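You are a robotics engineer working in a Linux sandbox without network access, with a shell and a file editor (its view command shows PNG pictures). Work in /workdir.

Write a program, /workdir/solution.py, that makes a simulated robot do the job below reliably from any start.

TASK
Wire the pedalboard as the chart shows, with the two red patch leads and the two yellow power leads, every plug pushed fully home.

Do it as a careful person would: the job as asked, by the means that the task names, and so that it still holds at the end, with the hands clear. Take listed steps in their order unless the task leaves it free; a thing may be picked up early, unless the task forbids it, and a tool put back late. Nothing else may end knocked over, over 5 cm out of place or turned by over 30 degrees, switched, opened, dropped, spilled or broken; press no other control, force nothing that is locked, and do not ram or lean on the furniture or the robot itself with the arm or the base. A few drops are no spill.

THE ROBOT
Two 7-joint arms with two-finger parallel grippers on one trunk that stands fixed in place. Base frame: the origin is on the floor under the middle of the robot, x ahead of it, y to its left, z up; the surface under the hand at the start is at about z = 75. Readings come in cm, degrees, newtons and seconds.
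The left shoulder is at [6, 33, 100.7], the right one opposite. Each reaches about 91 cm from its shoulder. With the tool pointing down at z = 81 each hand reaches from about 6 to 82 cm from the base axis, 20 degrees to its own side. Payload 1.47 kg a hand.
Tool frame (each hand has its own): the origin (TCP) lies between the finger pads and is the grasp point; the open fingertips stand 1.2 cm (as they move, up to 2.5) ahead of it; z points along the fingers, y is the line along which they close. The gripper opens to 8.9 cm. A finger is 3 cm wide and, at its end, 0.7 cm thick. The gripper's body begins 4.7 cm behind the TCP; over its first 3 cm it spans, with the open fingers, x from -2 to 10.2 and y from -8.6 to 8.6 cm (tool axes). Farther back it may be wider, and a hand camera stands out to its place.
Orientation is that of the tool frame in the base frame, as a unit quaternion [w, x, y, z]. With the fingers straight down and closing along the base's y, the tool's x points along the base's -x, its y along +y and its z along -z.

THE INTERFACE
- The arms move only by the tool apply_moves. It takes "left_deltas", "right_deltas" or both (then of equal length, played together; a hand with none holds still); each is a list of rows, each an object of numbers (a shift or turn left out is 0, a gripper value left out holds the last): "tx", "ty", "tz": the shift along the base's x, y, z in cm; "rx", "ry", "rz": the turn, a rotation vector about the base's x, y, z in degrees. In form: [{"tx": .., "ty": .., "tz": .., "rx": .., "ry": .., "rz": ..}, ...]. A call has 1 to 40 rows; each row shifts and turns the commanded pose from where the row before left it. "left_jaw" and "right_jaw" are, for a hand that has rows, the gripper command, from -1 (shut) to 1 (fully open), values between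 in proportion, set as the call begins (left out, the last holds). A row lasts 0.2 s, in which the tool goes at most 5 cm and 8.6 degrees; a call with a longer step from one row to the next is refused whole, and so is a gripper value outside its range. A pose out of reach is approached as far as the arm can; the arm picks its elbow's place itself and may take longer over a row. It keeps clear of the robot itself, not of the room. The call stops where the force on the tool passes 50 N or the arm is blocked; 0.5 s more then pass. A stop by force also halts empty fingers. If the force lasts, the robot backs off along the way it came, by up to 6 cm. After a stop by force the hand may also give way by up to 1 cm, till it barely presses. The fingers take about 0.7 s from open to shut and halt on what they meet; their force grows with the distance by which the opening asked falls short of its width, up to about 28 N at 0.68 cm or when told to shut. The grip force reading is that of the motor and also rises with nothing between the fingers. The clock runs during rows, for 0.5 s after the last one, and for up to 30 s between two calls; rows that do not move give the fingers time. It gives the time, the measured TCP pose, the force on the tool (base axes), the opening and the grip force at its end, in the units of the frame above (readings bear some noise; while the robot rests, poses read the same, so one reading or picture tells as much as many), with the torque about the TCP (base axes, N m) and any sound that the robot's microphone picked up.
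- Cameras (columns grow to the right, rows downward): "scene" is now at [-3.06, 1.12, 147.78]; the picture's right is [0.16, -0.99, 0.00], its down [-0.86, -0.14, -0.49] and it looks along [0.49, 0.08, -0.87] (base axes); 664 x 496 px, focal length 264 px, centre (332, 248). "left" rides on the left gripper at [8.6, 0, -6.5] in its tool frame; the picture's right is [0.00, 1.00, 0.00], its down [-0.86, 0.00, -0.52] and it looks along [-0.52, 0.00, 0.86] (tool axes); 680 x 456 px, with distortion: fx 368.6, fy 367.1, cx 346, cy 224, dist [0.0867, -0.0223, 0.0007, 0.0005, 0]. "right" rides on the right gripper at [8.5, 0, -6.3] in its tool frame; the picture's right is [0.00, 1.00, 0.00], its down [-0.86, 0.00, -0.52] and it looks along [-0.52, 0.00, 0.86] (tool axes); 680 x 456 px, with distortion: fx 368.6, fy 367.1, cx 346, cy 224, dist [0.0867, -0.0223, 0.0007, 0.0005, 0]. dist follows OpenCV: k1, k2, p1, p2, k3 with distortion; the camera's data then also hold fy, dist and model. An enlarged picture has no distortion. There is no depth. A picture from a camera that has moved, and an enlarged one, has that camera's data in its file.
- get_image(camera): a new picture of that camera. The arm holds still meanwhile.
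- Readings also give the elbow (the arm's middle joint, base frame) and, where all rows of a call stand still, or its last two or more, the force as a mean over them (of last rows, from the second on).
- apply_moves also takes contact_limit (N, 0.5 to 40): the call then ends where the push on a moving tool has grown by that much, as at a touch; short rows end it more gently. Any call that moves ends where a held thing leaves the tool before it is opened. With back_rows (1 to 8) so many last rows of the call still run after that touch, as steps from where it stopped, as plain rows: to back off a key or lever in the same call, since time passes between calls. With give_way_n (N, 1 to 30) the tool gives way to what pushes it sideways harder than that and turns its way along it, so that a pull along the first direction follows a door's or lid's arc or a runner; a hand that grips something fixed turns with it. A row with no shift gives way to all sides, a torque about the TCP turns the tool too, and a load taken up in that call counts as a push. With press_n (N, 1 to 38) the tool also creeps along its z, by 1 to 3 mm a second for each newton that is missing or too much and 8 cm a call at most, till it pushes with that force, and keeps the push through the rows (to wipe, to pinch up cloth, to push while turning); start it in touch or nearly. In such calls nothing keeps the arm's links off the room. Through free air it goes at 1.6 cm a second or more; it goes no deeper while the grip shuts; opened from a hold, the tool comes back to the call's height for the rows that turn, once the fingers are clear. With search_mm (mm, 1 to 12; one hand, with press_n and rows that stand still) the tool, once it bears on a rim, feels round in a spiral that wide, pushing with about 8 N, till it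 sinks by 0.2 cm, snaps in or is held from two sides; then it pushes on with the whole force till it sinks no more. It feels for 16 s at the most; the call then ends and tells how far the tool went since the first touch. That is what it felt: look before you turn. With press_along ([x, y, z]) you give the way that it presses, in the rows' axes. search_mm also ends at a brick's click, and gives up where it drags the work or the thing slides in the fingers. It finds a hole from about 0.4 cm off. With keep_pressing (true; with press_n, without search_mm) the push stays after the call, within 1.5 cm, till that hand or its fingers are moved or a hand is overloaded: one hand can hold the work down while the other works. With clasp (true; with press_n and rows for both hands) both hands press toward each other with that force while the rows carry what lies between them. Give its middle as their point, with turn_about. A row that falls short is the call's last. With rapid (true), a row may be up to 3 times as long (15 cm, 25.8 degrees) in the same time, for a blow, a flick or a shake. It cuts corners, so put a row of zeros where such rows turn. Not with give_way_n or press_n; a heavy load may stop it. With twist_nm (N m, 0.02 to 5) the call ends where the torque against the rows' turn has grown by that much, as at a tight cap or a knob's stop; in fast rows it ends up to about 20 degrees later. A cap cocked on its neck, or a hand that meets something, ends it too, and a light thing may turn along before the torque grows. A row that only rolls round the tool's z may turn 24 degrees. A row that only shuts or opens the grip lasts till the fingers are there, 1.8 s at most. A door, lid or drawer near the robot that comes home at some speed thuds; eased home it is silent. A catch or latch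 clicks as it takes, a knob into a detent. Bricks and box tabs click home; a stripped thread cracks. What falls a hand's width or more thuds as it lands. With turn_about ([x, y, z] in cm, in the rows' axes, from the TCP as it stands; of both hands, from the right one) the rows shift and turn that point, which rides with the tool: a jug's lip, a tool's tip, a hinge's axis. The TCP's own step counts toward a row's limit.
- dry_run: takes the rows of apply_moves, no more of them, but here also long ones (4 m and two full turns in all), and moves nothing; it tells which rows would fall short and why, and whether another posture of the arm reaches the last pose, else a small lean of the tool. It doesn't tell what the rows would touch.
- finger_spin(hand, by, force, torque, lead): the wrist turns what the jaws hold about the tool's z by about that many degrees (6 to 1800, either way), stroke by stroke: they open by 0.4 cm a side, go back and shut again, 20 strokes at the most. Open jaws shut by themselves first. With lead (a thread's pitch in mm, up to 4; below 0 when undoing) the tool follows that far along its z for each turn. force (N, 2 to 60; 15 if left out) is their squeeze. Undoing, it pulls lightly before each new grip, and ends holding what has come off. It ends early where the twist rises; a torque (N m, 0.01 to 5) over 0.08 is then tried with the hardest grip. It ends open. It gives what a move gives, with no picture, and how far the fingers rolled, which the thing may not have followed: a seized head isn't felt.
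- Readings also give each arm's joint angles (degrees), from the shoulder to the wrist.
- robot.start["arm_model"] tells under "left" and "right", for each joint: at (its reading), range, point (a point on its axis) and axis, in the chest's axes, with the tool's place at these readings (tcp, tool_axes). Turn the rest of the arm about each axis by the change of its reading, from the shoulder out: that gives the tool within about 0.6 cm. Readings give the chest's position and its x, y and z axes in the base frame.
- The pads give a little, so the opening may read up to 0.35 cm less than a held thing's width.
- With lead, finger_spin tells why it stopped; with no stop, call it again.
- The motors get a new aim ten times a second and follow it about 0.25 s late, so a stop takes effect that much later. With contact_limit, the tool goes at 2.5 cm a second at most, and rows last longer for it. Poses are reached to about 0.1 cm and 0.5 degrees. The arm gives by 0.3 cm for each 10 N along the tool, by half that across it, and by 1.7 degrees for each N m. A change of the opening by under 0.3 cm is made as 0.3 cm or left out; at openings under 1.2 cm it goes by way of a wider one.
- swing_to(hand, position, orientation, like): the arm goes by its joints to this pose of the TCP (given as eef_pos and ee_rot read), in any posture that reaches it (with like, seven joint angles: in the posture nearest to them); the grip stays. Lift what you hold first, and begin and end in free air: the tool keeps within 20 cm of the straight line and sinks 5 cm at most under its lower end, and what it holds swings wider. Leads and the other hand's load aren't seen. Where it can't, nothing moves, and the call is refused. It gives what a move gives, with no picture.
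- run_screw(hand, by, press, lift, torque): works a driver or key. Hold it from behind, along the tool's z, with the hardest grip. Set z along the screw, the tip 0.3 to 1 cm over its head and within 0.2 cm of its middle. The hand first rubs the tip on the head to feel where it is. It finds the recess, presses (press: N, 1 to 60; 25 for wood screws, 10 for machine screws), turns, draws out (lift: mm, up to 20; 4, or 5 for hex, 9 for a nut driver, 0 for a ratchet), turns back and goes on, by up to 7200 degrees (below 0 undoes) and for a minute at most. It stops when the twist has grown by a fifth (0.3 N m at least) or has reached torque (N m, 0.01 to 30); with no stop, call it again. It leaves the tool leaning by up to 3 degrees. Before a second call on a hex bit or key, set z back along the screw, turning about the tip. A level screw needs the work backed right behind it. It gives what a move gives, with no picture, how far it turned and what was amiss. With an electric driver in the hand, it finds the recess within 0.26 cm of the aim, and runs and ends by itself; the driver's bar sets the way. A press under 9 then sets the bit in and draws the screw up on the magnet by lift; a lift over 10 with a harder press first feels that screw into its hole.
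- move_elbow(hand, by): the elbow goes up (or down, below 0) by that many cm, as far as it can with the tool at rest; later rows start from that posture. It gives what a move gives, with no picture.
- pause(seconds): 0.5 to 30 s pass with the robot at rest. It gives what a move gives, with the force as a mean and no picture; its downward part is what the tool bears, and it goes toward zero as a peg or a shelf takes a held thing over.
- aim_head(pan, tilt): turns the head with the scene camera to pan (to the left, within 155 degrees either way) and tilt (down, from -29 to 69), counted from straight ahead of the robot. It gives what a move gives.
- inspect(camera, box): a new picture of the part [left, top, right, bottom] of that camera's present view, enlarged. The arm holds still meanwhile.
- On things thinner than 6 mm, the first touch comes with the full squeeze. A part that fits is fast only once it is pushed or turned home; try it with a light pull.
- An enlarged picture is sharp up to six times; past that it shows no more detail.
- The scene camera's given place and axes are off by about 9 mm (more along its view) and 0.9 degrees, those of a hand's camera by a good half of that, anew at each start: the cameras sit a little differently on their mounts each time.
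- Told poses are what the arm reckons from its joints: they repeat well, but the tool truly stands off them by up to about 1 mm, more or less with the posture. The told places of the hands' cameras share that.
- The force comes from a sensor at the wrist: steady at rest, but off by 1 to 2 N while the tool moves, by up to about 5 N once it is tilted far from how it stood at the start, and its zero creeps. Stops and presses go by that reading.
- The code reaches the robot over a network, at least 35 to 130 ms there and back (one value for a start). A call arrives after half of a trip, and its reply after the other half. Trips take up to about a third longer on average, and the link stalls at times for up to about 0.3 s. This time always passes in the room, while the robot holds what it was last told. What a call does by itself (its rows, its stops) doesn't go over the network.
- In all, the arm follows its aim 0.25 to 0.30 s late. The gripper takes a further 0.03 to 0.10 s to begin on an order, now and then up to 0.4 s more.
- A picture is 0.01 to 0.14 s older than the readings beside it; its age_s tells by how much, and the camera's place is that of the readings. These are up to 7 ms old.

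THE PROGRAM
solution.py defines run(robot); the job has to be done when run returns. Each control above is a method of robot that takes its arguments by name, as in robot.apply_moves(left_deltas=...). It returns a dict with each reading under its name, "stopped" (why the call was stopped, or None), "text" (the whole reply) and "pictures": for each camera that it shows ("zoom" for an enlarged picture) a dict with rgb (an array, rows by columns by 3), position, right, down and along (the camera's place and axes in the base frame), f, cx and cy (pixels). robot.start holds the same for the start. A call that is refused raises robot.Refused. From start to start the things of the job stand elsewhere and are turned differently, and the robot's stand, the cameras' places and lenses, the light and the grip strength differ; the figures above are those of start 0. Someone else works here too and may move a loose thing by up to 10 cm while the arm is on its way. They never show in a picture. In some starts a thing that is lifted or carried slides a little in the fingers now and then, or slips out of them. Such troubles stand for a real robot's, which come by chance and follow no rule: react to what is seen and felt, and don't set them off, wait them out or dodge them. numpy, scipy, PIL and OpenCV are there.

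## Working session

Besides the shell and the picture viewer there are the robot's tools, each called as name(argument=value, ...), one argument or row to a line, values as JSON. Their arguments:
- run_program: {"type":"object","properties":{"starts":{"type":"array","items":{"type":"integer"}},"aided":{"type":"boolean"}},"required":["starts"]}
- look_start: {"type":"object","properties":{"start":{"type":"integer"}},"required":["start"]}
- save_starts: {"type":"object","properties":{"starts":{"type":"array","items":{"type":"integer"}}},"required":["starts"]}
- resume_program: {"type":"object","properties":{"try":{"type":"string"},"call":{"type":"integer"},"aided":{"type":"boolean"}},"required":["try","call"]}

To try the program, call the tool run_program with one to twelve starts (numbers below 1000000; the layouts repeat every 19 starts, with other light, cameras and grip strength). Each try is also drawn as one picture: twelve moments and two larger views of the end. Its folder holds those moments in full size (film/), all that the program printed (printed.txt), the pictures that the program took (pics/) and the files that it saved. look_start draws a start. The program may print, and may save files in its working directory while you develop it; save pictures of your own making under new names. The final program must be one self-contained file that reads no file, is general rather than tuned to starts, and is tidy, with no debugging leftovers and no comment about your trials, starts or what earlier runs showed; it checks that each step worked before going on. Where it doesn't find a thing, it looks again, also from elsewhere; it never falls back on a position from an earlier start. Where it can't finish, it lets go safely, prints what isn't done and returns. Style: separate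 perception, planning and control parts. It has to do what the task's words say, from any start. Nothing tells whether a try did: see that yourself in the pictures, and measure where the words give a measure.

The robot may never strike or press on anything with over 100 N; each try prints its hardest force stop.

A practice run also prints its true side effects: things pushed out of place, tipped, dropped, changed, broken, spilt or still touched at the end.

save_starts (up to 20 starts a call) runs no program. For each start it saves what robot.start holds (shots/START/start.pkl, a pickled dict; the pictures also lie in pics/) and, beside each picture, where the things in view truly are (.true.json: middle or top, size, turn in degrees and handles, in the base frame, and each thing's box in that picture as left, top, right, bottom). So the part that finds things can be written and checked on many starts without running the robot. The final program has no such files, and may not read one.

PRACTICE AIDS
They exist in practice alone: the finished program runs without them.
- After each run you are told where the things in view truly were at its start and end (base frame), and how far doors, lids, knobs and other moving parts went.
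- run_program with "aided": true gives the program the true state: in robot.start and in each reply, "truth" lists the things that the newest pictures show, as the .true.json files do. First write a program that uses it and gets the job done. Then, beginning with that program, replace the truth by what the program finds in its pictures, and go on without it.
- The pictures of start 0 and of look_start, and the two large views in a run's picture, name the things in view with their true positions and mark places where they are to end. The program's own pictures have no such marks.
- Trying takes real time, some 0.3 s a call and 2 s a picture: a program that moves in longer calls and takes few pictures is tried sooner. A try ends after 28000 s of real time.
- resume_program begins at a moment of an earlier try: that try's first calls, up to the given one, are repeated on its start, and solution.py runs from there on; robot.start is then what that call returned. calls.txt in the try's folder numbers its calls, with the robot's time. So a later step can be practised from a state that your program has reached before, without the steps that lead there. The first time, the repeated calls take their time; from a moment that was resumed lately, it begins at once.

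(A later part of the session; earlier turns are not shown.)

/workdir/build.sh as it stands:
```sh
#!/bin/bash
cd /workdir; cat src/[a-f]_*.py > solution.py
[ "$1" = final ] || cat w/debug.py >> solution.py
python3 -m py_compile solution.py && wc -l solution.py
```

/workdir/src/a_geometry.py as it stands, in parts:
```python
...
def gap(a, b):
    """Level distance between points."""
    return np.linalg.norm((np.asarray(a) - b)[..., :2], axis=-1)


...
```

```bash
cd /workdir && cat src/b_board.py src/c_chart.py && python3 - <<'E'
import re
p='src/a_geometry.py'; s=open(p).read()
s=s.replace("np.linalg.norm((np.asarray(a) - b)[..., :2], axis=-1)","np.linalg.norm(a[..., :2] - b[..., :2], axis=-1)")
open(p,'w').write(s)
E
./build.sh; cat runs/013_*/log.txt; ls runs/013_start38 w
```

```text
# ======================================================================================
# Perception: the board, its sockets and the cameras' mounts
# ======================================================================================

def white_balanced(rgb):
    """The picture with its palest bright parts made neutral."""
    rgb = rgb.astype(np.float32)
    paleness = rgb.min(-1)
    white = np.median(rgb[paleness >= np.percentile(paleness, 96)], axis=0) + 1
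    return rgb * (200 / white)


def colour_blobs(rgb, least):
    """Masks of the orange, blue and green patches of a picture, one list for each colour."""
    hue, saturation, value = cv2.split(cv2.cvtColor(white_balanced(rgb), cv2.COLOR_RGB2HSV))
    blobs = []
    for low, high, rich in ((12, 40, 0.68), (185, 230, 0.33), (85, 160, 0.3)):
        mask = (hue > low) & (hue < high) & (saturation > rich) & (value > 45)
        labels, count = ndimage.label(ndimage.binary_opening(mask, np.ones((3, 3))))
        sizes = np.bincount(labels.ravel(), minlength=count + 1)
        blobs.append([labels == k for k in range(1, count + 1) if sizes[k] >= least])
    return blobs


def find_board(view):
    """The rough pose of the board from its row of orange, blue and green pedals, or None."""
    step = 0.25
    x, y = np.meshgrid(np.arange(90, 20, -step), np.arange(70, -70, -step), indexing="ij")
    plane = np.dstack([x, y, np.full_like(x, TABLE_Z + PEDAL_HEIGHT)])
    top = view.sample(plane) * (view.margin(plane) > 0)[..., None]
    middles = [[np.array(cv2.minAreaRect(plane[blob][:, :2].astype(np.float32))[0])
                for blob in blobs if blob.sum() * step ** 2 < 200]
               for blobs in colour_blobs(top, 40 / step ** 2)]
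    rows = [(orange, blue, green) for orange, blue, green in itertools.product(*middles)
            if abs(gap(orange, green) - 2 * PEDAL_PITCH) + gap(orange + green, 2 * blue) < 4.5]
    if not rows:
        return None
    orange, blue, green = min(rows, key=lambda row: row[1][0])
    yaw = wrap(yaw_of(orange - green) - 90)
    middle = Board(*(orange + blue + green) / 3, TABLE_Z, yaw)
    return Board(*middle.at(3.3, -PEDAL_PITCH / 2), yaw)


def ring_scores(image, step):
    """For each kind of socket, how well its rings fit round each pixel (-1 to 1)."""
    smooth = cv2.GaussianBlur(np.sqrt(image + 4), (0, 0), 1.0)
    gx, gy = cv2.Sobel(smooth, -1, 1, 0) / 8, cv2.Sobel(smooth, -1, 0, 1) / 8
    even, odd = (gx * gx - gy * gy).sum(-1), (2 * gx * gy).sum(-1)
    norm = np.hypot(even, odd) + 0.01
    reach = int(0.9 / step)
    y, x = np.mgrid[-reach:reach + 1, -reach:reach + 1]
    radius, angle = np.hypot(x, y), np.arctan2(y, x)
    scores = {}
    for kind in KINDS:
        weight = sum(np.exp(-0.5 * (radius - ring / step) ** 2) / ring for ring in kind.rings)
        weight /= weight.sum()
        scores[kind] = (cv2.filter2D(even / norm, -1, weight * np.cos(2 * angle))
                        + cv2.filter2D(odd / norm, -1, weight * np.sin(2 * angle)))
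    return scores


def find_rings(view, board, slack):
    """The sockets seen on the board's front, each as its kind and v + ih from the row's middle."""
    step = 0.03
    v = np.arange(-24 - slack, 24 + slack, step)
    h = np.arange(-1.2 - slack, 1.2 + slack, step)
    front = board.at(0.0, v[None, :], SOCKET_HEIGHT + h[:, None])
    scores = ring_scores(view.sample(front), step)
    best = np.maximum(scores[JACK], scores[POWER]) * (view.margin(front) > 10)
    labels, _ = ndimage.label(best > 0.55)
    rings = []
    for rows, columns in ndimage.find_objects(labels):
        peak = best[rows, columns]
        if peak.max() > 0.68:
            i, j = ndimage.center_of_mass(np.maximum(peak - 0.8 * peak.max(), 0))
            kind = max(KINDS, key=lambda k: scores[k][rows, columns].max())
            rings.append((kind, complex(v[columns.start] + j * step, h[rows.start] + i * step)))
    return rings


def find_sockets(view, board, slack):
    """Pixels of the open sockets, by name; each is sought within `slack` of its place."""
    matches = [(name, place, seen) for kind, seen in find_rings(view, board, slack)
               for name, (place, wanted) in SOCKETS.items()
               if kind is wanted and abs(seen - place) < slack]
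    if slack > 1:
        rows = [[]]
        for (_, place_a, a), (_, place_b, b) in itertools.combinations(matches, 2):
            if abs(place_a - place_b) > 4 and abs((a - b) / (place_a - place_b) - 1) < 0.16:
                scale = (a - b) / (place_a - place_b)
                rows.append([m for m in matches if abs(a + scale * (m[1] - place_a) - m[2]) < 0.35])
        matches = max(rows, key=lambda row: sum(1 - 0.02 * abs(m[2] - m[1]) for m in row))
        matches = matches if len(matches) >= 4 else []
    return {name: view.project(board.at(0.0, seen.real, SOCKET_HEIGHT + seen.imag))
            for name, _, seen in matches}


def socket_misses(sightings, board, mount):
    """Errors of (picture, socket pixels) pairs against a board pose, in mm at the socket."""
    misses = [np.zeros((0, 2))]
    for picture, found in sightings:
        if found:
            view = View(picture, mount)
            points = np.array([board.socket(name) for name in found])
            scale = 10 * np.linalg.norm(points - view.position, axis=1)[:, None] / view.focal
            misses.append((view.project(points) - list(found.values())) * scale)
    return np.concatenate(misses)


@dataclass
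class Fit:
    """A board pose and camera mount, with the number of socket sightings that bear them out."""
    board: Board
    mount: np.ndarray
    support: int


def fit_sockets(pictures, board, mount, board_play, mount_play, slacks):
    """Fit the board pose and a camera's mount to the sockets in that camera's pictures.

    The two plays say how far each number may be expected to lie from the value given.
    """
    start = np.r_[board.x, board.y, board.table, board.yaw, mount]
    play = np.r_[board_play, mount_play]
    change = np.zeros(10)

    def unpack(change):
        values = start + change * play
        return Board(*values[:4]), values[4:]

    for slack in slacks:
        board, mount = unpack(change)
        sightings = [(p, find_sockets(View(p, mount), board, slack)) for p in pictures]
        for outlier in (3 * slack, 0.3):
            change = optimize.least_squares(
                lambda c: np.r_[socket_misses(sightings, *unpack(c)).ravel(), 0.15 * c],
                change, loss="cauchy", f_scale=outlier).x
    board, mount = unpack(change)
    misses = np.linalg.norm(socket_misses(sightings, board, mount), axis=1)
    return Fit(board, mount, int((misses < 0.7).sum()))


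# ======================================================================================
# Perception: the chart
# ======================================================================================

def box_corners(mask, along):
    """Top left, top right, bottom right and bottom left corner of a box in a picture."""
    pixels = np.argwhere(mask)[:, ::-1].astype(float)
    right, down = pixels @ along, pixels @ np.array([-along[1], along[0]])
    return [pixels[np.argsort(a * right + b * down)[-4:]].mean(0)
            for a, b in ((-1, -1), (1, -1), (1, 1), (-1, 1))]


def flatten_chart(rgb):
    """The chart seen square on, 100 pixels from box to box, for each row of boxes in view."""
    flat_corners = np.array([(100 * k + x, y) for k in range(3)
                             for x, y in ((6, 10), (94, 10), (94, 90), (6, 90))], float)
    blobs = [[(np.argwhere(blob).mean(0)[::-1], blob) for blob in group]
             for group in colour_blobs(rgb, 600)]
    for row in itertools.product(*blobs):
        orange, blue, green = (middle for middle, _ in row)
        if gap(orange + green, 2 * blue) < 0.15 * gap(orange, green):
            corners = np.concatenate([box_corners(blob, unit(green - orange)) for _, blob in row])
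            to_flat, _ = cv2.findHomography(corners, flat_corners)
            if to_flat is not None:
                yield cv2.warpPerspective(white_balanced(rgb), to_flat, (420, 200))


def drawn_links(flat):
    """The pairs of sockets that a wire of their kind's colour joins: down, across and up."""
    hue, saturation, value = cv2.split(cv2.cvtColor(flat, cv2.COLOR_RGB2HSV))
    inked = (saturation > 0.45) & (value > 60)
    wires = {JACK: inked & ((hue < 12) | (hue > 340)), POWER: inked & (hue > 38) & (hue < 68)}
    columns = {name: round(200 - place * 100 / PEDAL_PITCH) for name, (place, _) in SOCKETS.items()}
    top = 98

    def unbroken(run):
        return ndimage.maximum_filter1d(run, 11).all() and run.mean() > 0.75

    links = []
    for a, b in itertools.combinations(SOCKETS, 2):
        kind = SOCKETS[a][1]
        if kind is SOCKETS[b][1]:
            wire = ndimage.maximum_filter(wires[kind], 3)
            drops = [wire[:, columns[name] - 6:columns[name] + 7].any(1) for name in (a, b)]
            if any(unbroken(wire[row, columns[a]:columns[b]])
                   and all(unbroken(drop[top:row]) for drop in drops) for row in range(108, 168)):
                links.append((a, b))
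    return links


def read_chart(rgb):
    """The four pairs of sockets that the chart joins, or None where it can't be read."""
    for flat in flatten_chart(rgb):
        links = drawn_links(flat)
        ends = {name for link in links for name in link}
        if len(links) == 4 and all(sum(SOCKETS[n][1] is kind for n in ends) == 4 for kind in KINDS):
            return links
    return None


1493 solution.py
CAL Board(x=np.float64(45.85680333350774), y=np.float64(-8.294314856667494), table=np.float64(75.01697895159512), yaw=np.float64(3.7137653941764954)) {'left': array([ 0.56, -0.39, -0.67, -0.8 , -0.31,  0.71]), 'right': array([ 0.84, -0.16, -0.04,  0.06,  0.41, -0.23]), 'scene': array([ 0.37,  0.05, -0.19, -0.15,  0.43, -0.5 ])}
SURVEY 1 call 38 t 42.5 board 45.86 -8.29 3.71 ['r:(10.1,13.6,-92)-(4.2,13.5,-91)', 'r:(11.3,-5.1,75)-(5.6,-6.8,75)', 'y:(15.7,5.8,91)-(21.7,5.9,91)', 'y:(19.5,22.4,-87)-(13.5,22.9,-89)'] {}
CAL Board(x=np.float64(51.4116659157144), y=np.float64(-2.2550845576501932), table=np.float64(75.0176576161771), yaw=np.float64(-2.701660295917091)) {'left': array([-0.29, -0.  , -0.04,  0.01, -0.1 , -0.01]), 'right': array([ 0.26,  0.43,  0.65, -0.18,  0.67, -0.07]), 'scene': array([ 0.29,  0.17,  0.87, -0.44, -0.7 , -0.35])}
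SURVEY 1 call 38 t 46.2 board 51.41 -2.26 -2.70 ['r:(5.4,-5.9,90)-(11.4,-5.7,90)', 'r:(11.5,15.7,-87)-(5.5,16.1,-87)', 'y:(23.8,8.3,-84)-(17.9,9.2,-84)', 'y:(23.6,-3.2,99)-(17.7,-2.5,99)'] {}
runs/013_start38:
calls.txt
film
film.png
log.txt
pics
printed.txt
solution.py
sv01.jpg
sv01.pkl

w:
cal19.pkl
cam.py
coarse.py
collect.py
data.py
debug.py
kin.py
lib0.py
lib1.py
m0.png
m1.png
m2.png
m3.png
m4.png
mont.py
t.png
t1.py
t2.png
t2.py
t3.py
t4.py
t5.py
t6.py
t7.py
t8.py
t9.py
t_left.png
t_right.png
tile.py
```

```bash
cd /workdir && cat w/data.py w/t8.py w/t9.py w/mont.py w/tile.py
```

```text
import pickle,glob,cv2,numpy as np
def load(n):
    f=glob.glob(f'/workdir/runs/01[012]_start{n+19}/data.pkl')[0]
    L=pickle.load(open(f,'rb'))
    for t,r,p in L: p['rgb']=cv2.imdecode(p['rgb'],1)
    return L
def sheet(ims,cols,out='t.png',size=None):
    if size: ims=[cv2.resize(i,size,interpolation=cv2.INTER_AREA) for i in ims]
    h=max(i.shape[0] for i in ims);w=max(i.shape[1] for i in ims)
    ims=[np.pad(i if i.ndim==3 else np.dstack([i]*3),((0,h-i.shape[0]),(0,w-i.shape[1]),(0,0))) for i in ims]
    while len(ims)%cols: ims.append(ims[0]*0)
    cv2.imwrite(out,np.clip(np.vstack([np.hstack(ims[k:k+cols]) for k in range(0,len(ims),cols)]),0,255).astype(np.uint8)[:,:,::-1])
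import sys,time; sys.path.insert(0,'/workdir/w')
from data import *
for f in ('a_geometry','b_board','c_chart','d_leads'): exec(open(f'/workdir/src/{f}.py').read())
np.set_printoptions(precision=2,suppress=True,linewidth=200)
C=pickle.load(open('cal19.pkl','rb'))
ims=[]
for n in range(19):
    if n==15:continue
    L=load(n);T=L[0][1]['truth']
    b=Board(*C[n]['board']);V=[View(p,C[n]['scene']) for t,r,p in L if t=='tile']
    t0=time.time();m=TableMap(V,b,(-1.5,30),(-40,42),.08)
    s=''
    for k,nm in ((JACK,'jack plug'),(POWER,'power plug')):
        F=find_plugs(m,k,V[0].position)
        E=[]
        for sc,p in F[:4]:
            t=min((t for t in T if t['name']==nm),key=lambda t:gap(t['centre'],p.neck));c=(p.tip+p.tail)/2
            E.append([gap(t['centre'],c),abs(wrap(t['yaw']+90-yaw_of(p.axis)))])
        leads,mg=join_plugs(m,V[0],[p for _,p in F[:4]])
        s+=f"{np.array([f[0] for f in F])} err {np.max(E,0)} L{[len(l.cable)/2-.5 for l in leads]} sep{[round(float(gap(l.plugs[0].neck,l.plugs[-1].neck))) for l in leads]} mg {mg:.0f} | "
    print(n,s,'%.1f'%(time.time()-t0))
    EE=[]
    for h in HANDS:
        P=[t for t in T if t['name'].endswith('plug') and (np.sin(np.radians(t['yaw']+90))<0)==(h=='left')]
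        for t,p in zip(P,[p for tg,r,p in L if tg=='top_'+h]):
            v=View(p,C[n][h]);u0,v0,_=b.local(np.array(t['centre']));k=JACK if t['name'][0]=='j' else POWER
            m=TableMap([v],b,(u0-8,u0+8),(v0-8,v0+8),.05)
            F=[(sc,p) for sc,p in find_plugs(m,k,v.position) if gap((p.tip+p.tail)/2,t['centre'])<2]
            if not F: print('   none',t);continue
            sc,p=F[0];d=(p.tip+p.tail)/2-t['centre'];EE.append([sc,d@p.axis,d@heading(t['yaw']+180),wrap(t['yaw']+90-yaw_of(p.axis))])
    EE=np.array(EE);print('      hand min',EE.min(0),'max',EE.max(0))
import sys,time; sys.path.insert(0,'/workdir/w')
from data import *
for f in ('a_geometry','b_board','c_chart','d_leads'): exec(open(f'/workdir/src/{f}.py').read())
C=pickle.load(open('cal19.pkl','rb'))
ims=[]
for n in (0,3,7,12):
    L=load(n);T=L[0][1]['truth']
    for h in HANDS[1:]:
        P=[t for t in T if t['name'].endswith('plug') and (np.sin(np.radians(t['yaw']+90))<0)==(h=='left')]
        for t,p in zip(P,[p for tg,r,p in L if tg=='top_'+h]):
            v=View(p,C[n][h]);a=heading(t['yaw']+90);s=heading(t['yaw']+180)
            x=np.arange(-4.5,4.5,.018);y=np.arange(2,-2,-.018)
            im=np.clip(v.sample(np.array(t['centre'])+x[None,:,None]*a+y[:,None,None]*s)*1.3,0,255).astype(np.uint8)
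            for k in range(-4,5): cv2.line(im,(int((k+4.5)/.018),0),(int((k+4.5)/.018),20),(255,255,255))
            ims.append(im)
sheet(ims,4)
import pickle, numpy as np, cv2, json
ims=[]
for s in range(19):
    d=pickle.load(open(f'shots/{s}/start.pkl','rb'))
    if s==0:
        for k,v in d.items():
            if k!='pictures': print(k, repr(v)[:1500])
        print({k:(v if k!='rgb' else v.shape) for k,v in d['pictures']['left'].items()})
    im=d['pictures']['scene']['rgb'][:,:,::-1].copy()
    cv2.putText(im,str(s),(5,480),0,1,(0,255,255),2)
    ims.append(im)
    t=json.load(open(f'shots/{s}/pics/000_scene.true.json'))
    print('---',s, d['left_eef_pos'], d['right_eef_pos'], d.get('head pan, tilt'), d['chest position'])
    for th in t['things']:
        if 'lead' in th['name']: continue
        print('  ',th['name'],th['centre'],th.get('size'),th.get('yaw'))
ims.append(ims[0]*0)
for k in range(0,20,4):
    cv2.imwrite(f'w/m{k//4}.png',np.vstack([np.hstack(ims[k:k+2]),np.hstack(ims[k+2:k+4])]))
import sys, cv2, numpy as np
# usage: tile.py out cols scale files...
out,cols,sc=sys.argv[1],int(sys.argv[2]),float(sys.argv[3])
ims=[]
for f in sys.argv[4:]:
    im=cv2.imread(f)
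    im=cv2.resize(im,None,fx=sc,fy=sc,interpolation=cv2.INTER_AREA if sc<1 else cv2.INTER_CUBIC)
    cv2.putText(im,'/'.join(f.split('/')[-3::2]),(3,12),0,0.4,(0,255,255),1)
    ims.append(im)
H=max(i.shape[0] for i in ims);W=max(i.shape[1] for i in ims)
rows=(len(ims)+cols-1)//cols
o=np.zeros((rows*H,cols*W,3),np.uint8)
for k,i in enumerate(ims): o[k//cols*H:k//cols*H+i.shape[0],k%cols*W:k%cols*W+i.shape[1]]=i
cv2.imwrite(out,o)
```

run_program(
  starts=[38,55],
  aided=true,
)

```text
start 38: the program ran to its end; ended at 579 s after 374 calls; force stops 0; side effects: pedal power a on the floor; pedal power b on the floor; picture: runs/014_start38/film.png
truly, at the start (base frame, cm): red patch lead middle [37.6, 11.5, 75.4]; jack plug middle [41.1, 2.5, 75.7], turned -177.0 degrees; jack plug middle [35.1, 2.1, 75.7], turned -177.0 degrees; red patch lead middle [36.2, -21.4, 75.4]; jack plug middle [35.4, -11.8, 75.7], turned -13.0 degrees; jack plug middle [41.3, -13.1, 75.7], turned -13.0 degrees; yellow power lead middle [26.6, 23.4, 75.2]; power plug middle [31.1, 12.5, 75.5], turned -172.0 degrees; power plug middle [25.2, 11.7, 75.5], turned -172.0 degrees; yellow power lead middle [27.3, -14.0, 75.2]; power plug middle [23.8, -2.7, 75.5], turned 3.0 degrees; power plug middle [29.8, -2.4, 75.5], turned 3.0 degrees; pedalboard middle [52.0, -8.0, 79.7], turned -86.0 degrees; wiring chart middle [74.3, -5.1, 88.3], turned -82.0 degrees
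truly, at the end (base frame, cm): red patch lead middle [37.0, 1.1, 79.3]; jack plug middle [44.6, 1.6, 80.4], turned -87.0 degrees; jack plug middle [44.4, 6.3, 80.4], turned -86.0 degrees; red patch lead middle [36.8, -8.7, 79.0]; jack plug middle [45.6, -10.8, 80.4], turned -87.0 degrees; jack plug middle [45.3, -6.0, 80.4], turned -85.0 degrees; yellow power lead middle [29.9, -15.9, 77.2]; power plug middle [18.4, -21.7, 71.8], turned 152.0 degrees; power plug middle [44.9, -14.7, 80.4], turned -86.0 degrees; purple key switch middle [40.7, -47.8, 76.5], turned -180.0 degrees; blue key switch middle [44.9, -52.2, 76.5], turned 0.0 degrees; switch rack middle [44.9, -50.0, 75.5], turned -90.0 degrees; orange key switch middle [49.1, -47.8, 76.5], turned -90.0 degrees; keypad case middle [45.9, -66.0, 76.7], turned -90.0 degrees
right hand: stopped in row 2 (right hand): it sank and bears again, or is held from two sides; the commanded pose is now the measured one
right hand: stopped in row 2 (right hand): it sank and bears again, or is held from two sides; the commanded pose is now the measured one
the fingers shut to 0.0 cm, not on the cable alone
left hand: stopped in row 2 (left hand): it sank and bears again, or is held from two sides; the commanded pose is now the measured one
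right hand: stopped in row 2 (right hand): it sank and bears again, or is held from two sides; the commanded pose is now the measured one
no step

start 55: the program ran to its end; ended at 630 s after 408 calls; force stops 0; side effects: none; picture: runs/014_start55/film.png
truly, at the start (base frame, cm): red patch lead middle [43.6, 20.7, 75.4]; jack plug middle [46.8, 11.6, 75.7], turned -179.0 degrees; jack plug middle [40.8, 11.5, 75.7], turned -179.0 degrees; red patch lead middle [42.2, -14.4, 75.4]; jack plug middle [39.9, -5.0, 75.7], turned -4.0 degrees; jack plug middle [45.9, -5.5, 75.7], turned -4.0 degrees; yellow power lead middle [30.1, 17.9, 75.2]; power plug middle [34.1, 6.7, 75.5], turned -175.0 degrees; power plug middle [28.1, 6.2, 75.5], turned -175.0 degrees; yellow power lead middle [31.3, -14.4, 75.2]; power plug middle [27.5, -3.2, 75.5], turned 4.0 degrees; power plug middle [33.5, -2.8, 75.5], turned 4.0 degrees; pedalboard middle [57.5, -2.5, 79.7], turned -93.0 degrees; wiring chart middle [79.0, 7.7, 88.3], turned -95.0 degrees
truly, at the end (base frame, cm): red patch lead middle [43.0, 10.0, 79.1]; jack plug middle [51.4, 7.8, 80.4], turned -94.0 degrees; jack plug middle [51.7, 12.6, 80.4], turned -92.0 degrees; red patch lead middle [41.5, -2.0, 79.9]; jack plug middle [50.9, -4.6, 80.4], turned -93.0 degrees; jack plug middle [49.7, 0.2, 80.4], turned 32.0 degrees; yellow power lead middle [41.5, -9.7, 78.6]; power plug middle [50.6, 4.0, 80.3], turned -92.0 degrees; power plug middle [49.1, -24.5, 80.4], turned -93.0 degrees; yellow power lead middle [40.0, -13.9, 77.8]; power plug middle [49.1, -20.7, 80.4], turned -94.0 degrees; power plug middle [49.9, -8.4, 80.4], turned -92.0 degrees; purple key switch middle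 [45.7, -42.8, 76.5], turned -180.0 degrees; blue key switch middle [49.9, -47.2, 76.5], turned 0.0 degrees; switch rack middle [49.9, -45.0, 75.5], turned -90.0 degrees; orange key switch middle [54.1, -42.8, 76.5], turned -90.0 degrees
right hand: stopped in row 2 (right hand): it sank and bears again, or is held from two sides; the commanded pose is now the measured one
right hand: stopped in row 2 (right hand): it sank and bears again, or is held from two sides; the commanded pose is now the measured one
left hand: stopped in row 2 (left hand): it sank and bears again, or is held from two sides; the commanded pose is now the measured one
left hand: stopped in row 2 (left hand): it sank and bears again, or is held from two sides; the commanded pose is now the measured one
```

```bash
cd /workdir && cat runs/014_start55/log.txt | cut -c1-420; echo; cat runs/014_start38/log.txt | cut -c1-420
```

```text
CAL Board(x=np.float64(51.40916246679915), y=np.float64(-2.2357705396847525), table=np.float64(75.0276701355138), yaw=np.float64(-2.681203233290542)) {'left': array([-0.29,  0.02, -0.03,  0.05, -0.11, -0.01]), 'right': array([ 0.3 ,  0.48,  0.64, -0.12,  0.71, -0.13]), 'scene': array([ 0.29,  0.17,  0.86, -0.44, -0.71, -0.37])}
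SURVEY 1 call 38 t 46.4 board 51.41 -2.24 -2.68 ['r:(5.4,-5.9,90)-(11.4,-5.7,90)', 'r:(11.5,15.7,-87)-(5.5,16.1,-87)', 'y:(23.8,8.3,-84)-(17.9,9.2,-84)', 'y:(23.6,-3.2,99)-(17.7,-2.5,99)'] {}
INSERT (11.5,15.7,-87) -> fuzz OUT left yaw -90->-2 open 2.8 cost 5.4 via [11.5  0.8 28.5]
  close (11.4,15.7,-85)
  held 1 str 0.81 dtip [ 0.24  0.12 -0.24] dpitch -2.6 truth-fit [-0.11 -0.06  0.09] tilt 90
  push True n 31 peak 18.3 end(u,v,h) [-3.35  0.02  0.02] | 0.38:4/3 1.27:4/1 1.41:8/3 1.44:8/1 1.65:7/1 1.72:11/2 1.73:10/1 1.88:12/1 1.96:13/1 2.07:14/2 2.08:16/2 2.14:17/0 2.19:18/1 2.70:11/3 2.98:9/2 3.18:9/0 3.33:9/1 3.34:2/5 3.34:2/3 3.35:4/0
SURVEY 2 call 88 t 115.8 board 51.49 -2.20 -2.85 ['r:fuzz OUT-(11.8,10.2,-112)', 'r:(5.4,-6.0,90)-(11.5,-5.8,90)', 'y:(23.7,-3.4,100)-(17.8,-2.6,100)', 'y:(23.9,8.3,-84)-(18.0,9.1,-85)'] {'fuzz OUT': -0.02}
INSERT (11.8,10.2,-112) -> chorus IN left yaw -114->-2 open 2.8 cost 0.3 via [ 7.8 10.  13.5]
  close (11.7,10.3,-109)
  held 2 str 0.85 dtip [ 0.33  0.14 -0.22] dpitch -2.4 truth-fit [-0.14 -0.18  0.17] tilt 90
  push True n 31 peak 17.8 end(u,v,h) [-3.14  0.01  0.01] | 0.33:3/2 0.40:5/4 1.11:4/2 1.35:7/3 1.36:8/3 1.41:10/2 1.61:8/2 1.68:10/1 1.70:12/0 1.74:12/1 1.93:12/0 1.93:15/2 1.99:17/1 2.15:16/1 2.15:18/1 2.69:11/3 2.94:10/1 3.14:9/1 3.14:1/6 3.15:4/1
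SURVEY 3 call 136 t 178.1 board 51.49 -2.20 -2.85 ['r:fuzz OUT-chorus IN', 'r:(11.4,-5.8,90)-(5.4,-6.0,91)', 'y:(23.9,8.3,-84)-(18.0,9.1,-85)', 'y:(23.7,-3.3,100)-(17.8,-2.6,99)'] {'fuzz OUT': -0.02, 'chorus IN': 0.06}
INSERT (11.4,-5.8,90) -> delay IN right yaw 87->-2 open 2.8 cost 3.7 via [12.5  5.6 28.5]
  close (11.5,-6.0,88)
  held 3 str 0.83 dtip [ 0.24 -0.09 -0.29] dpitch -2.8 truth-fit [-0.04  0.03  0.21] tilt 90
  push True n 31 peak 19.4 end(u,v,h) [-3.12 -0.03  0.06] | 0.24:4/3 0.96:2/2 1.07:6/2 1.11:8/1 1.11:9/1 1.17:12/3 1.17:14/2 1.18:15/1 1.18:17/1 1.19:19/1 1.41:17/2 1.80:12/4 1.84:16/1 1.88:17/1 1.99:19/1 2.12:19/0 2.58:12/4 2.92:10/3 3.12:9/1 3.13:3/3 3.12:3/3 3.13:2/2 3.12:0/3
SURVEY 4 call 184 t 239.4 board 51.49 -2.20 -2.85 ['r:fuzz OUT-chorus IN', 'r:delay IN-(15.0,1.6,127)', 'y:(23.7,-3.4,100)-(17.8,-2.6,99)', 'y:(23.9,8.3,-84)-(18.2,9.2,-80)'] {'fuzz OUT': -0.02, 'chorus IN': 0.06, 'delay IN': -0.06}
INSERT (15.0,1.6,127) -> chorus OUT right yaw 124->-2 open 2.8 cost 0.8 via [ 7.8  2.4 13.5]
  close (15.0,1.5,125)
  held 4 str 0.78 dtip [ 0.22 -0.08 -0.3 ] dpitch -2.9 truth-fit [-0.03  0.03  0.19] tilt 90
  [209] ['the right tool went since the first touch: [1.6, -0.18, 0.12]', 'stopped in row 2 (right hand): it sank and bears again, or is held from two sides; the commanded pose is now the measured one']
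  TROUBLE 209 right hand: stopped in row 2 (right hand): it sank and bears again, or is held from two sides; the commanded pose is now the measured one
  [210] ["stopped in row 1 (right hand): the force on the tool changed by as much as was asked; the commanded pose now lies on the row's line, as far along as the tool got"]
  TROUBLE 210 right hand: stopped in row 1 (right hand): the force on the tool changed by as much as was asked; the commanded pose now lies on the row's line, as far along as the tool got
SURVEY 5 call 215 t 291.5 board 51.49 -2.20 -2.85 ['r:fuzz OUT-chorus IN', 'r:chorus OUT-delay IN', 'y:(23.9,8.3,-84)-(18.2,9.2,-79)', 'y:(23.7,-3.4,100)-(17.8,-2.6,99)'] {'fuzz OUT': -0.02, 'chorus IN': 0.06, 'chorus OUT': 1.38, 'delay IN': -0.06}
INSERT (17.8,-2.6,99) -> delay DC right yaw 96->-2 open 2.4 cost 17.2 via [ 5.8 -6.2 13.5]
  close (17.8,-2.7,96)
  held 5 str 0.52 dtip [ 0.02 -0.05 -0.11] dpitch -2.7 truth-fit [0.08 0.02 0.03] tilt 90
  push True n 16 peak 10.4 end(u,v,h) [-0.86 -0.01  0.02] | -0.06:3/2 0.09:3/1 0.16:3/1 0.23:7/3 0.25:6/1 0.36:7/1 0.39:9/1 0.45:10/1 0.83:6/2 0.86:2/5 0.87:5/1
SURVEY 6 call 249 t 337.4 board 51.49 -2.20 -2.85 ['r:fuzz OUT-chorus IN', 'r:chorus OUT-delay IN', 'y:delay DC-(23.6,-3.1,108)', 'y:(23.9,8.3,-84)-(18.2,9.2,-79)'] {'fuzz OUT': -0.02, 'chorus IN': 0.06, 'chorus OUT': 1.38, 'delay IN': -0.06, 'delay DC': -0.06}
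INSERT (23.6,-3.1,108) -> supply 12V right yaw 106->-2 open 2.4 cost 3.6 via [  5.8 -18.6  13.5]
  close (23.7,-3.1,107)
  held 6 str 0.52 dtip [-0.29 -0.06  0.43] dpitch 2.2 truth-fit [ 0.42  0.1  -0.37] tilt 90
  [277] ['the right tool went since the first touch: [0.46, -0.08, -0.01]', 'heard: snap', 'stopped in row 2 (right hand): it sank and bears again, or is held from two sides; the commanded pose is now the measured one']
  TROUBLE 277 right hand: stopped in row 2 (right hand): it sank and bears again, or is held from two sides; the commanded pose is now the measured one
  [278] ["stopped in row 1 (right hand): the force on the tool changed by as much as was asked; the commanded pose now lies on the row's line, as far along as the tool got"]
  TROUBLE 278 right hand: stopped in row 1 (right hand): the force on the tool changed by as much as was asked; the commanded pose now lies on the row's line, as far along as the tool got
SURVEY 7 call 283 t 401.6 board 51.55 -2.22 -2.79 ['r:fuzz OUT-chorus IN', 'r:chorus OUT-delay IN', 'y:delay DC-supply 12V', 'y:(24.0,8.3,-83)-(18.2,9.3,-80)'] {'fuzz OUT': -0.02, 'chorus IN': 0.06, 'chorus OUT': 1.46, 'delay IN': -0.02, 'delay DC': -0.06, 'supply 12V': 0.26}
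INSERT (18.2,9.3,-80) -> chorus DC left yaw -83->-2 open 2.4 cost 13.4 via [ 5.8  6.2 13.5]
  close (18.2,9.4,-76)
  held 7 str 0.52 dtip [-0.43  0.1   0.73] dpitch 10.4 truth-fit [ 0.51 -0.12 -0.31] tilt 90
  [303] ['the left tool went since the first touch: [0.27, 0.03, -0.77]', 'stopped in row 2 (left hand): it sank and bears again, or is held from two sides; the commanded pose is now the measured one']
  TROUBLE 303 left hand: stopped in row 2 (left hand): it sank and bears again, or is held from two sides; the commanded pose is now the measured one
SURVEY 8 call 309 t 458.9 board 51.55 -2.22 -2.79 ['r:fuzz OUT-chorus IN', 'r:chorus OUT-delay IN', 'y:delay DC-supply 12V', 'y:(25.2,5.7,-103)-(16.9,5.2,-76)'] {'fuzz OUT': -0.06, 'chorus IN': 0.06, 'chorus OUT': 1.42, 'delay IN': -0.06, 'delay DC': -0.06, 'supply 12V': 0.26}
INSERT (16.9,5.2,-76) -> chorus DC left yaw -79->-2 open 2.4 cost 10.7 via [ 5.8  6.2 13.5]
  close (16.9,5.3,-72)
  held 8 str 0.48 dtip [-0.29  0.13  0.5 ] dpitch 1.9 truth-fit [ 0.33 -0.08 -0.37] tilt 90
  [330] ['the left tool went since the first touch: [0.52, 0.06, -0.45]', 'stopped in row 2 (left hand): it sank and bears again, or is held from two sides; the commanded pose is now the measured one']
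  TROUBLE 330 left hand: stopped in row 2 (left hand): it sank and bears again, or is held from two sides; the commanded pose is now the measured one
SURVEY 9 call 336 t 511.1 board 51.55 -2.22 -2.79 ['r:fuzz OUT-chorus IN', 'r:chorus OUT-delay IN', 'y:delay DC-supply 12V', 'y:(16.5,5.0,-72)-(25.7,4.9,-102)'] {'fuzz OUT': -0.06, 'chorus IN': 0.06, 'chorus OUT': 1.42, 'delay IN': -0.06, 'delay DC': -0.06, 'supply 12V': 0.34}
INSERT (16.5,5.0,-72) -> chorus DC right yaw -75->-2 open 2.4 cost 10.7 via [ 5.8  6.2 13.5]
  close (16.7,5.2,-68)
  held 9 str 0.51 dtip [ 0.   -0.06 -0.04] dpitch 1.5 truth-fit [0.22 0.04 0.11] tilt 91
  push True n 18 peak 11.7 end(u,v,h) [-0.84 -0.   -0.02] | 0.05:3/2 0.08:3/1 0.15:4/2 0.22:5/0 0.27:6/1 0.33:8/2 0.37:9/0 0.43:12/2 0.83:7/2 0.83:3/4 0.83:2/3 0.83:3/1
SURVEY 10 call 374 t 563.4 board 51.55 -2.22 -2.79 ['r:fuzz OUT-chorus IN', 'r:chorus OUT-delay IN', 'y:chorus DC-(25.9,4.3,-123)', 'y:delay DC-supply 12V'] {'fuzz OUT': -0.06, 'chorus IN': 0.06, 'chorus DC': 0.1, 'chorus OUT': 1.42, 'delay IN': -0.06, 'delay DC': -0.06, 'supply 12V': 0.34}
INSERT (25.9,4.3,-123) -> supply 9V right yaw -126->-2 open 2.4 cost 5.3 via [  5.8 -22.4  13.5]
  close (25.9,4.5,-118)
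  held 10 str 0.48 dtip [ 0.12 -0.06 -0.21] dpitch -2.3 truth-fit [0.12 0.08 0.  ] tilt 90
  push True n 17 peak 9.9 end(u,v,h) [-0.86 -0.01  0.04] | -0.09:3/2 0.03:2/1 0.18:4/2 0.22:6/1 0.32:7/1 0.37:8/2 0.41:10/1 0.46:10/1 0.83:6/1 0.86:1/5 0.85:5/1 0.86:-1/3
SURVEY 11 call 408 t 629.3 board 51.55 -2.22 -2.79 ['r:fuzz OUT-chorus IN', 'r:chorus OUT-delay IN', 'y:chorus DC-supply 9V', 'y:delay DC-supply 12V'] {'fuzz OUT': -0.06, 'chorus IN': 0.06, 'chorus DC': -0.06, 'chorus OUT': 1.42, 'delay IN': -0.06, 'delay DC': -0.06, 'supply 12V': 0.34, 'supply 9V': -0.06}
END real 926 s

CAL Board(x=np.float64(45.876963198533744), y=np.float64(-8.311535226774573), table=np.float64(75.0166711473106), yaw=np.float64(3.752016511795215)) {'left': array([ 0.57, -0.41, -0.65, -0.83, -0.32,  0.66]), 'right': array([ 0.79, -0.18, -0.02,  0.02,  0.44, -0.25]), 'scene': array([ 0.42,  0.04, -0.18, -0.14,  0.41, -0.54])}
SURVEY 1 call 38 t 42.6 board 45.88 -8.31 3.75 ['r:(10.1,13.6,-92)-(4.2,13.5,-91)', 'r:(11.3,-5.1,75)-(5.6,-6.8,75)', 'y:(15.7,5.8,91)-(21.7,5.9,91)', 'y:(19.5,22.4,-87)-(13.5,22.9,-89)'] {}
INSERT (10.1,13.6,-92) -> fuzz OUT left yaw -88->3 open 2.8 cost 4.7 via [11.5 14.8 28.5]
  close (10.1,13.8,-91)
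  held 1 str 0.78 dtip [ 0.44 -0.01 -0.27] dpitch -3.0 truth-fit [-0.19 -0.02  0.01] tilt 92
  push True n 29 peak 18.6 end(u,v,h) [-3.27 -0.05 -0.05] | 0.82:0/2 1.26:3/2 1.44:6/3 1.68:4/0 1.90:4/1 1.97:10/3 1.98:10/1 2.06:12/1 2.07:14/1 2.16:15/2 2.16:17/1 2.23:19/1 2.72:11/3 2.93:11/2 3.13:9/0 3.26:10/1 3.27:3/3 3.26:1/4 3.27:4/1
SURVEY 2 call 84 t 102.8 board 45.92 -8.30 3.70 ['r:fuzz OUT-(14.2,25.8,78)', 'r:(5.7,-6.8,75)-(11.4,-5.1,74)', 'y:(12.7,23.3,-91)-(17.4,22.6,-80)', 'y:(15.8,5.8,91)-(21.8,5.9,92)'] {'fuzz OUT': -0.06}
TOW left [15.82 16.88  2.62] yaw -91 -> [10.82  6.37  2.62] cost 7.6
SURVEY 3 call 96 t 127.8 board 45.92 -8.30 3.70 ['r:fuzz OUT-(19.6,15.1,133)', 'r:(5.7,-6.8,75)-(11.4,-5.1,75)', 'y:(21.7,5.9,91)-(19.4,5.4,110)', 'y:(11.5,23.3,-81)-(14.6,23.1,-68)'] {'fuzz OUT': -0.14}
INSERT (19.6,15.1,133) -> chorus IN right yaw 137->3 open 2.8 cost 2.9 via [ 7.8 10.  13.5]
  close (19.5,15.0,132)
  held 2 str 0.79 dtip [ 0.25  0.03 -0.04] dpitch 0.5 truth-fit [-0.05  0.01  0.16] tilt 90
  push True n 26 peak 15.0 end(u,v,h) [-2.9  -0.01  0.07] | 1.18:4/3 1.54:3/1 1.74:3/1 1.88:8/2 1.90:9/2 1.93:11/1 1.97:13/2 2.03:15/3 2.31:10/4 2.60:9/1 2.74:9/0 2.89:9/0 2.90:2/4 2.89:2/2 2.89:2/2
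SURVEY 4 call 143 t 187.9 board 45.92 -8.30 3.70 ['r:fuzz OUT-chorus IN', 'r:(11.5,-5.1,75)-(5.7,-6.8,75)', 'y:(21.7,5.9,91)-(19.4,5.4,110)', 'y:(11.4,23.3,-82)-(14.5,23.2,-67)'] {'fuzz OUT': -0.06, 'chorus IN': 0.1}
INSERT (11.5,-5.1,75) -> delay IN right yaw 78->3 open 2.8 cost 3.7 via [10.5 11.6 28.5]
  close (11.5,-5.3,71)
  held 3 str 0.85 dtip [ 0.32  0.05 -0.25] dpitch -2.0 truth-fit [-0.08  0.    0.09] tilt 90
  push True n 29 peak 18.8 end(u,v,h) [-3.16 -0.05  0.03] | 0.22:2/2 1.19:4/2 1.27:7/2 1.55:5/0 1.56:5/1 1.83:4/1 1.84:10/1 1.87:13/2 1.89:14/2 1.91:16/1 2.03:17/2 2.14:17/1 2.15:19/1 2.64:11/4 2.96:10/2 3.14:11/0 3.15:2/6 3.15:3/2
SURVEY 5 call 192 t 244.1 board 45.92 -8.30 3.70 ['r:fuzz OUT-chorus IN', 'r:delay IN-(12.2,3.0,106)', 'y:(21.7,5.9,91)-(19.4,5.4,110)', 'y:(11.5,23.3,-82)-(14.5,23.1,-67)'] {'fuzz OUT': -0.06, 'chorus IN': 0.1, 'delay IN': -0.14}
INSERT (12.2,3.0,106) -> chorus OUT right yaw 110->3 open 2.2 cost 2.0 via [ 7.8  2.4 13.5]
  close (12.2,2.8,104)
  held 4 str 0.79 dtip [ 0.31  0.03 -0.52] dpitch -4.9 truth-fit [-0.05 -0.06  0.15] tilt 94
  push True n 31 peak 20.1 end(u,v,h) [-3.17 -0.02  0.02] | 0.18:5/2 0.31:5/3 1.10:4/3 1.29:6/2 1.31:7/2 1.33:8/1 1.60:6/2 1.72:7/1 1.85:8/2 1.85:11/1 1.85:12/2 1.86:16/2 1.86:17/1 2.00:17/0 2.04:19/1 2.13:20/0 2.40:13/5 2.99:9/1 3.16:11/1 3.16:1/6 3.17:3/1 3.16:2/2 3.17:2/2
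SURVEY 6 call 243 t 303.8 board 45.92 -8.30 3.70 ['r:fuzz OUT-chorus IN', 'r:chorus OUT-delay IN', 'y:(21.7,5.9,91)-(19.4,5.4,110)', 'y:(11.5,23.3,-82)-(14.5,23.1,-67)'] {'fuzz OUT': -0.06, 'chorus IN': 0.1, 'chorus OUT': -0.14, 'delay IN': -0.14}
INSERT (14.5,23.1,-67) -> delay DC right yaw -63->3 open 1.8 cost 30.8 via [ 5.8 -6.2 13.5]
  close (14.6,23.3,-66)
  held 5 str 0.51 dtip [-0.21  0.03  0.07] dpitch 1.2 truth-fit [ 0.34 -0.02 -0.28] tilt 92
  [262] ['heard: thud, thud, thud']
  [266] ['the right tool went since the first touch: [0.51, 0.1, -0.02]', 'heard: snap', 'stopped in row 2 (right hand): it sank and bears again, or is held from two sides; the commanded pose is now the measured one']
  TROUBLE 266 right hand: stopped in row 2 (right hand): it sank and bears again, or is held from two sides; the commanded pose is now the measured one
  [267] ["stopped in row 1 (right hand): the force on the tool changed by as much as was asked; the commanded pose now lies on the row's line, as far along as the tool got"]
  TROUBLE 267 right hand: stopped in row 1 (right hand): the force on the tool changed by as much as was asked; the commanded pose now lies on the row's line, as far along as the tool got
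SURVEY 7 call 272 t 352.3 board 45.92 -8.30 3.70 ['r:fuzz OUT-chorus IN', 'r:chorus OUT-delay IN', 'y:delay DC-(9.5,17.7,60)', 'y:(-1.0,-7.3,27)-(-0.7,-7.9,-91)'] {'fuzz OUT': -0.06, 'chorus IN': 0.1, 'chorus OUT': -0.06, 'delay IN': -0.06, 'delay DC': 0.06}
INSERT (9.5,17.7,60) -> supply 12V right yaw 64->3 open 2.4 cost 5.0 via [  5.8 -18.6  13.5]
  close (9.7,17.4,57)
  held 6 str 0.45 dtip [-0.23  0.05  0.38] dpitch 0.8 truth-fit [ 0.35 -0.05 -0.36] tilt 91
  [292] ['the right tool went since the first touch: [0.57, -0.03, -0.34]', 'stopped in row 2 (right hand): it sank and bears again, or is held from two sides; the commanded pose is now the measured one']
  TROUBLE 292 right hand: stopped in row 2 (right hand): it sank and bears again, or is held from two sides; the commanded pose is now the measured one
SURVEY 8 call 298 t 414.6 board 45.96 -8.31 3.81 ['r:fuzz OUT-chorus IN', 'r:chorus OUT-delay IN', 'y:delay DC-(15.1,-5.6,88)', 'y:(23.2,-16.1,-106)-(-1.0,-7.3,26)'] {'fuzz OUT': -0.06, 'chorus IN': 0.1, 'chorus OUT': -0.06, 'delay IN': -0.06, 'delay DC': 0.14}
TOW left [17.34 -1.41  2.62] yaw -145 -> [23.29  0.55  2.62] cost 7.6
  TROUBLE 304 the fingers shut to 0.0 cm, not on the cable alone
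SURVEY 9 call 308 t 433.0 board 45.96 -8.31 3.81 ['r:fuzz OUT-chorus IN', 'r:chorus OUT-delay IN', 'y:delay DC-(27.7,-7.5,66)', 'y:(-0.9,-7.3,27)-(-0.7,-8.0,-94)'] {'fuzz OUT': -0.06, 'chorus IN': 0.1, 'chorus OUT': -0.06, 'delay IN': -0.06, 'delay DC': 0.14}
TOW left [23.78 -7.05  2.62] yaw 16 -> [14.33 -9.12  2.62] cost 4.5
SURVEY 10 call 322 t 463.6 board 45.96 -8.31 3.81 ['r:fuzz OUT-chorus IN', 'r:chorus OUT-delay IN', 'y:delay DC-(25.8,-8.6,-151)', 'y:(14.9,-3.1,71)-(-1.0,-7.3,27)'] {'fuzz OUT': -0.06, 'chorus IN': 0.1, 'chorus OUT': -0.06, 'delay IN': -0.06, 'delay DC': 0.14}
INSERT (25.8,-8.6,-151) -> supply 12V left yaw -147->3 open 2.4 cost 4.8 via [  5.8 -18.6  13.5]
  close (25.7,-8.4,-151)
  held 7 str 0.47 dtip [-0.08 -0.05  0.48] dpitch 2.5 truth-fit [ 0.35  0.04 -0.44] tilt 90
  [343] ['the left tool went since the first touch: [0.5, 0.13, -0.68]', 'stopped in row 2 (left hand): it sank and bears again, or is held from two sides; the commanded pose is now the measured one']
  TROUBLE 343 left hand: stopped in row 2 (left hand): it sank and bears again, or is held from two sides; the commanded pose is now the measured one
SURVEY 11 call 349 t 524.2 board 45.96 -8.31 3.81 ['r:fuzz OUT-chorus IN', 'r:chorus OUT-delay IN', 'y:delay DC-(19.3,-19.1,-87)', 'y:(15.5,-7.5,106)-(-1.0,-7.3,28)'] {'fuzz OUT': -0.06, 'chorus IN': 0.1, 'chorus OUT': -0.06, 'delay IN': -0.06, 'delay DC': 0.06}
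INSERT (19.3,-19.1,-87) -> supply 12V right yaw -83->3 open 2.4 cost 5.7 via [  5.8 -18.6  13.5]
  close (19.4,-18.8,-86)
  held 8 str 0.49 dtip [-0.23  0.05  0.46] dpitch 3.0 truth-fit [ 0.3  -0.04 -0.35] tilt 90
  [368] ['the right tool went since the first touch: [0.51, -0.03, -0.33]', 'stopped in row 2 (right hand): it sank and bears again, or is held from two sides; the commanded pose is now the measured one']
  TROUBLE 368 right hand: stopped in row 2 (right hand): it sank and bears again, or is held from two sides; the commanded pose is now the measured one
SURVEY 12 call 374 t 578.8 board 46.01 -8.32 3.92 ['r:fuzz OUT-chorus IN', 'r:chorus OUT-delay IN', 'y:delay DC-(27.6,-9.7,72)', 'y:(-1.0,-7.3,25)'] {'fuzz OUT': -0.06, 'chorus IN': 0.1, 'chorus OUT': -0.06, 'delay IN': -0.06, 'delay DC': 0.14}
END real 1198 s
```

View /workdir/runs/014_start55/film.png

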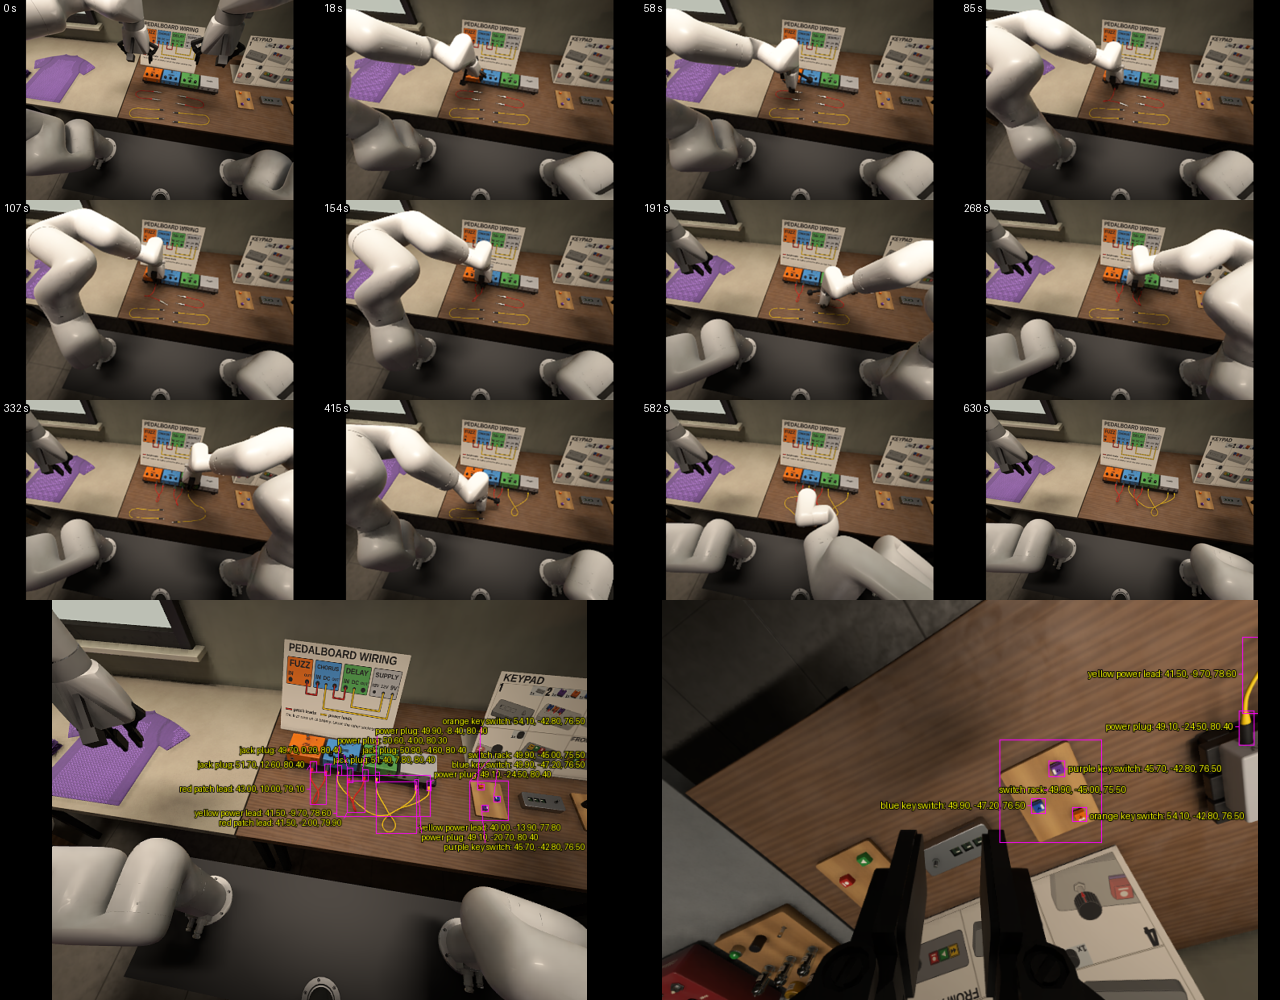

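```bash
cd /workdir && python3 w/tile.py w/t.png 3 0.55 runs/014_start38/sv0[1-9].jpg runs/014_start38/sv1[0-2].jpg && python3 w/tile.py w/t2.png 3 0.55 runs/014_start55/sv0[1-9].jpg runs/014_start55/sv1[0-2].jpg
```

```text
(no output)
```

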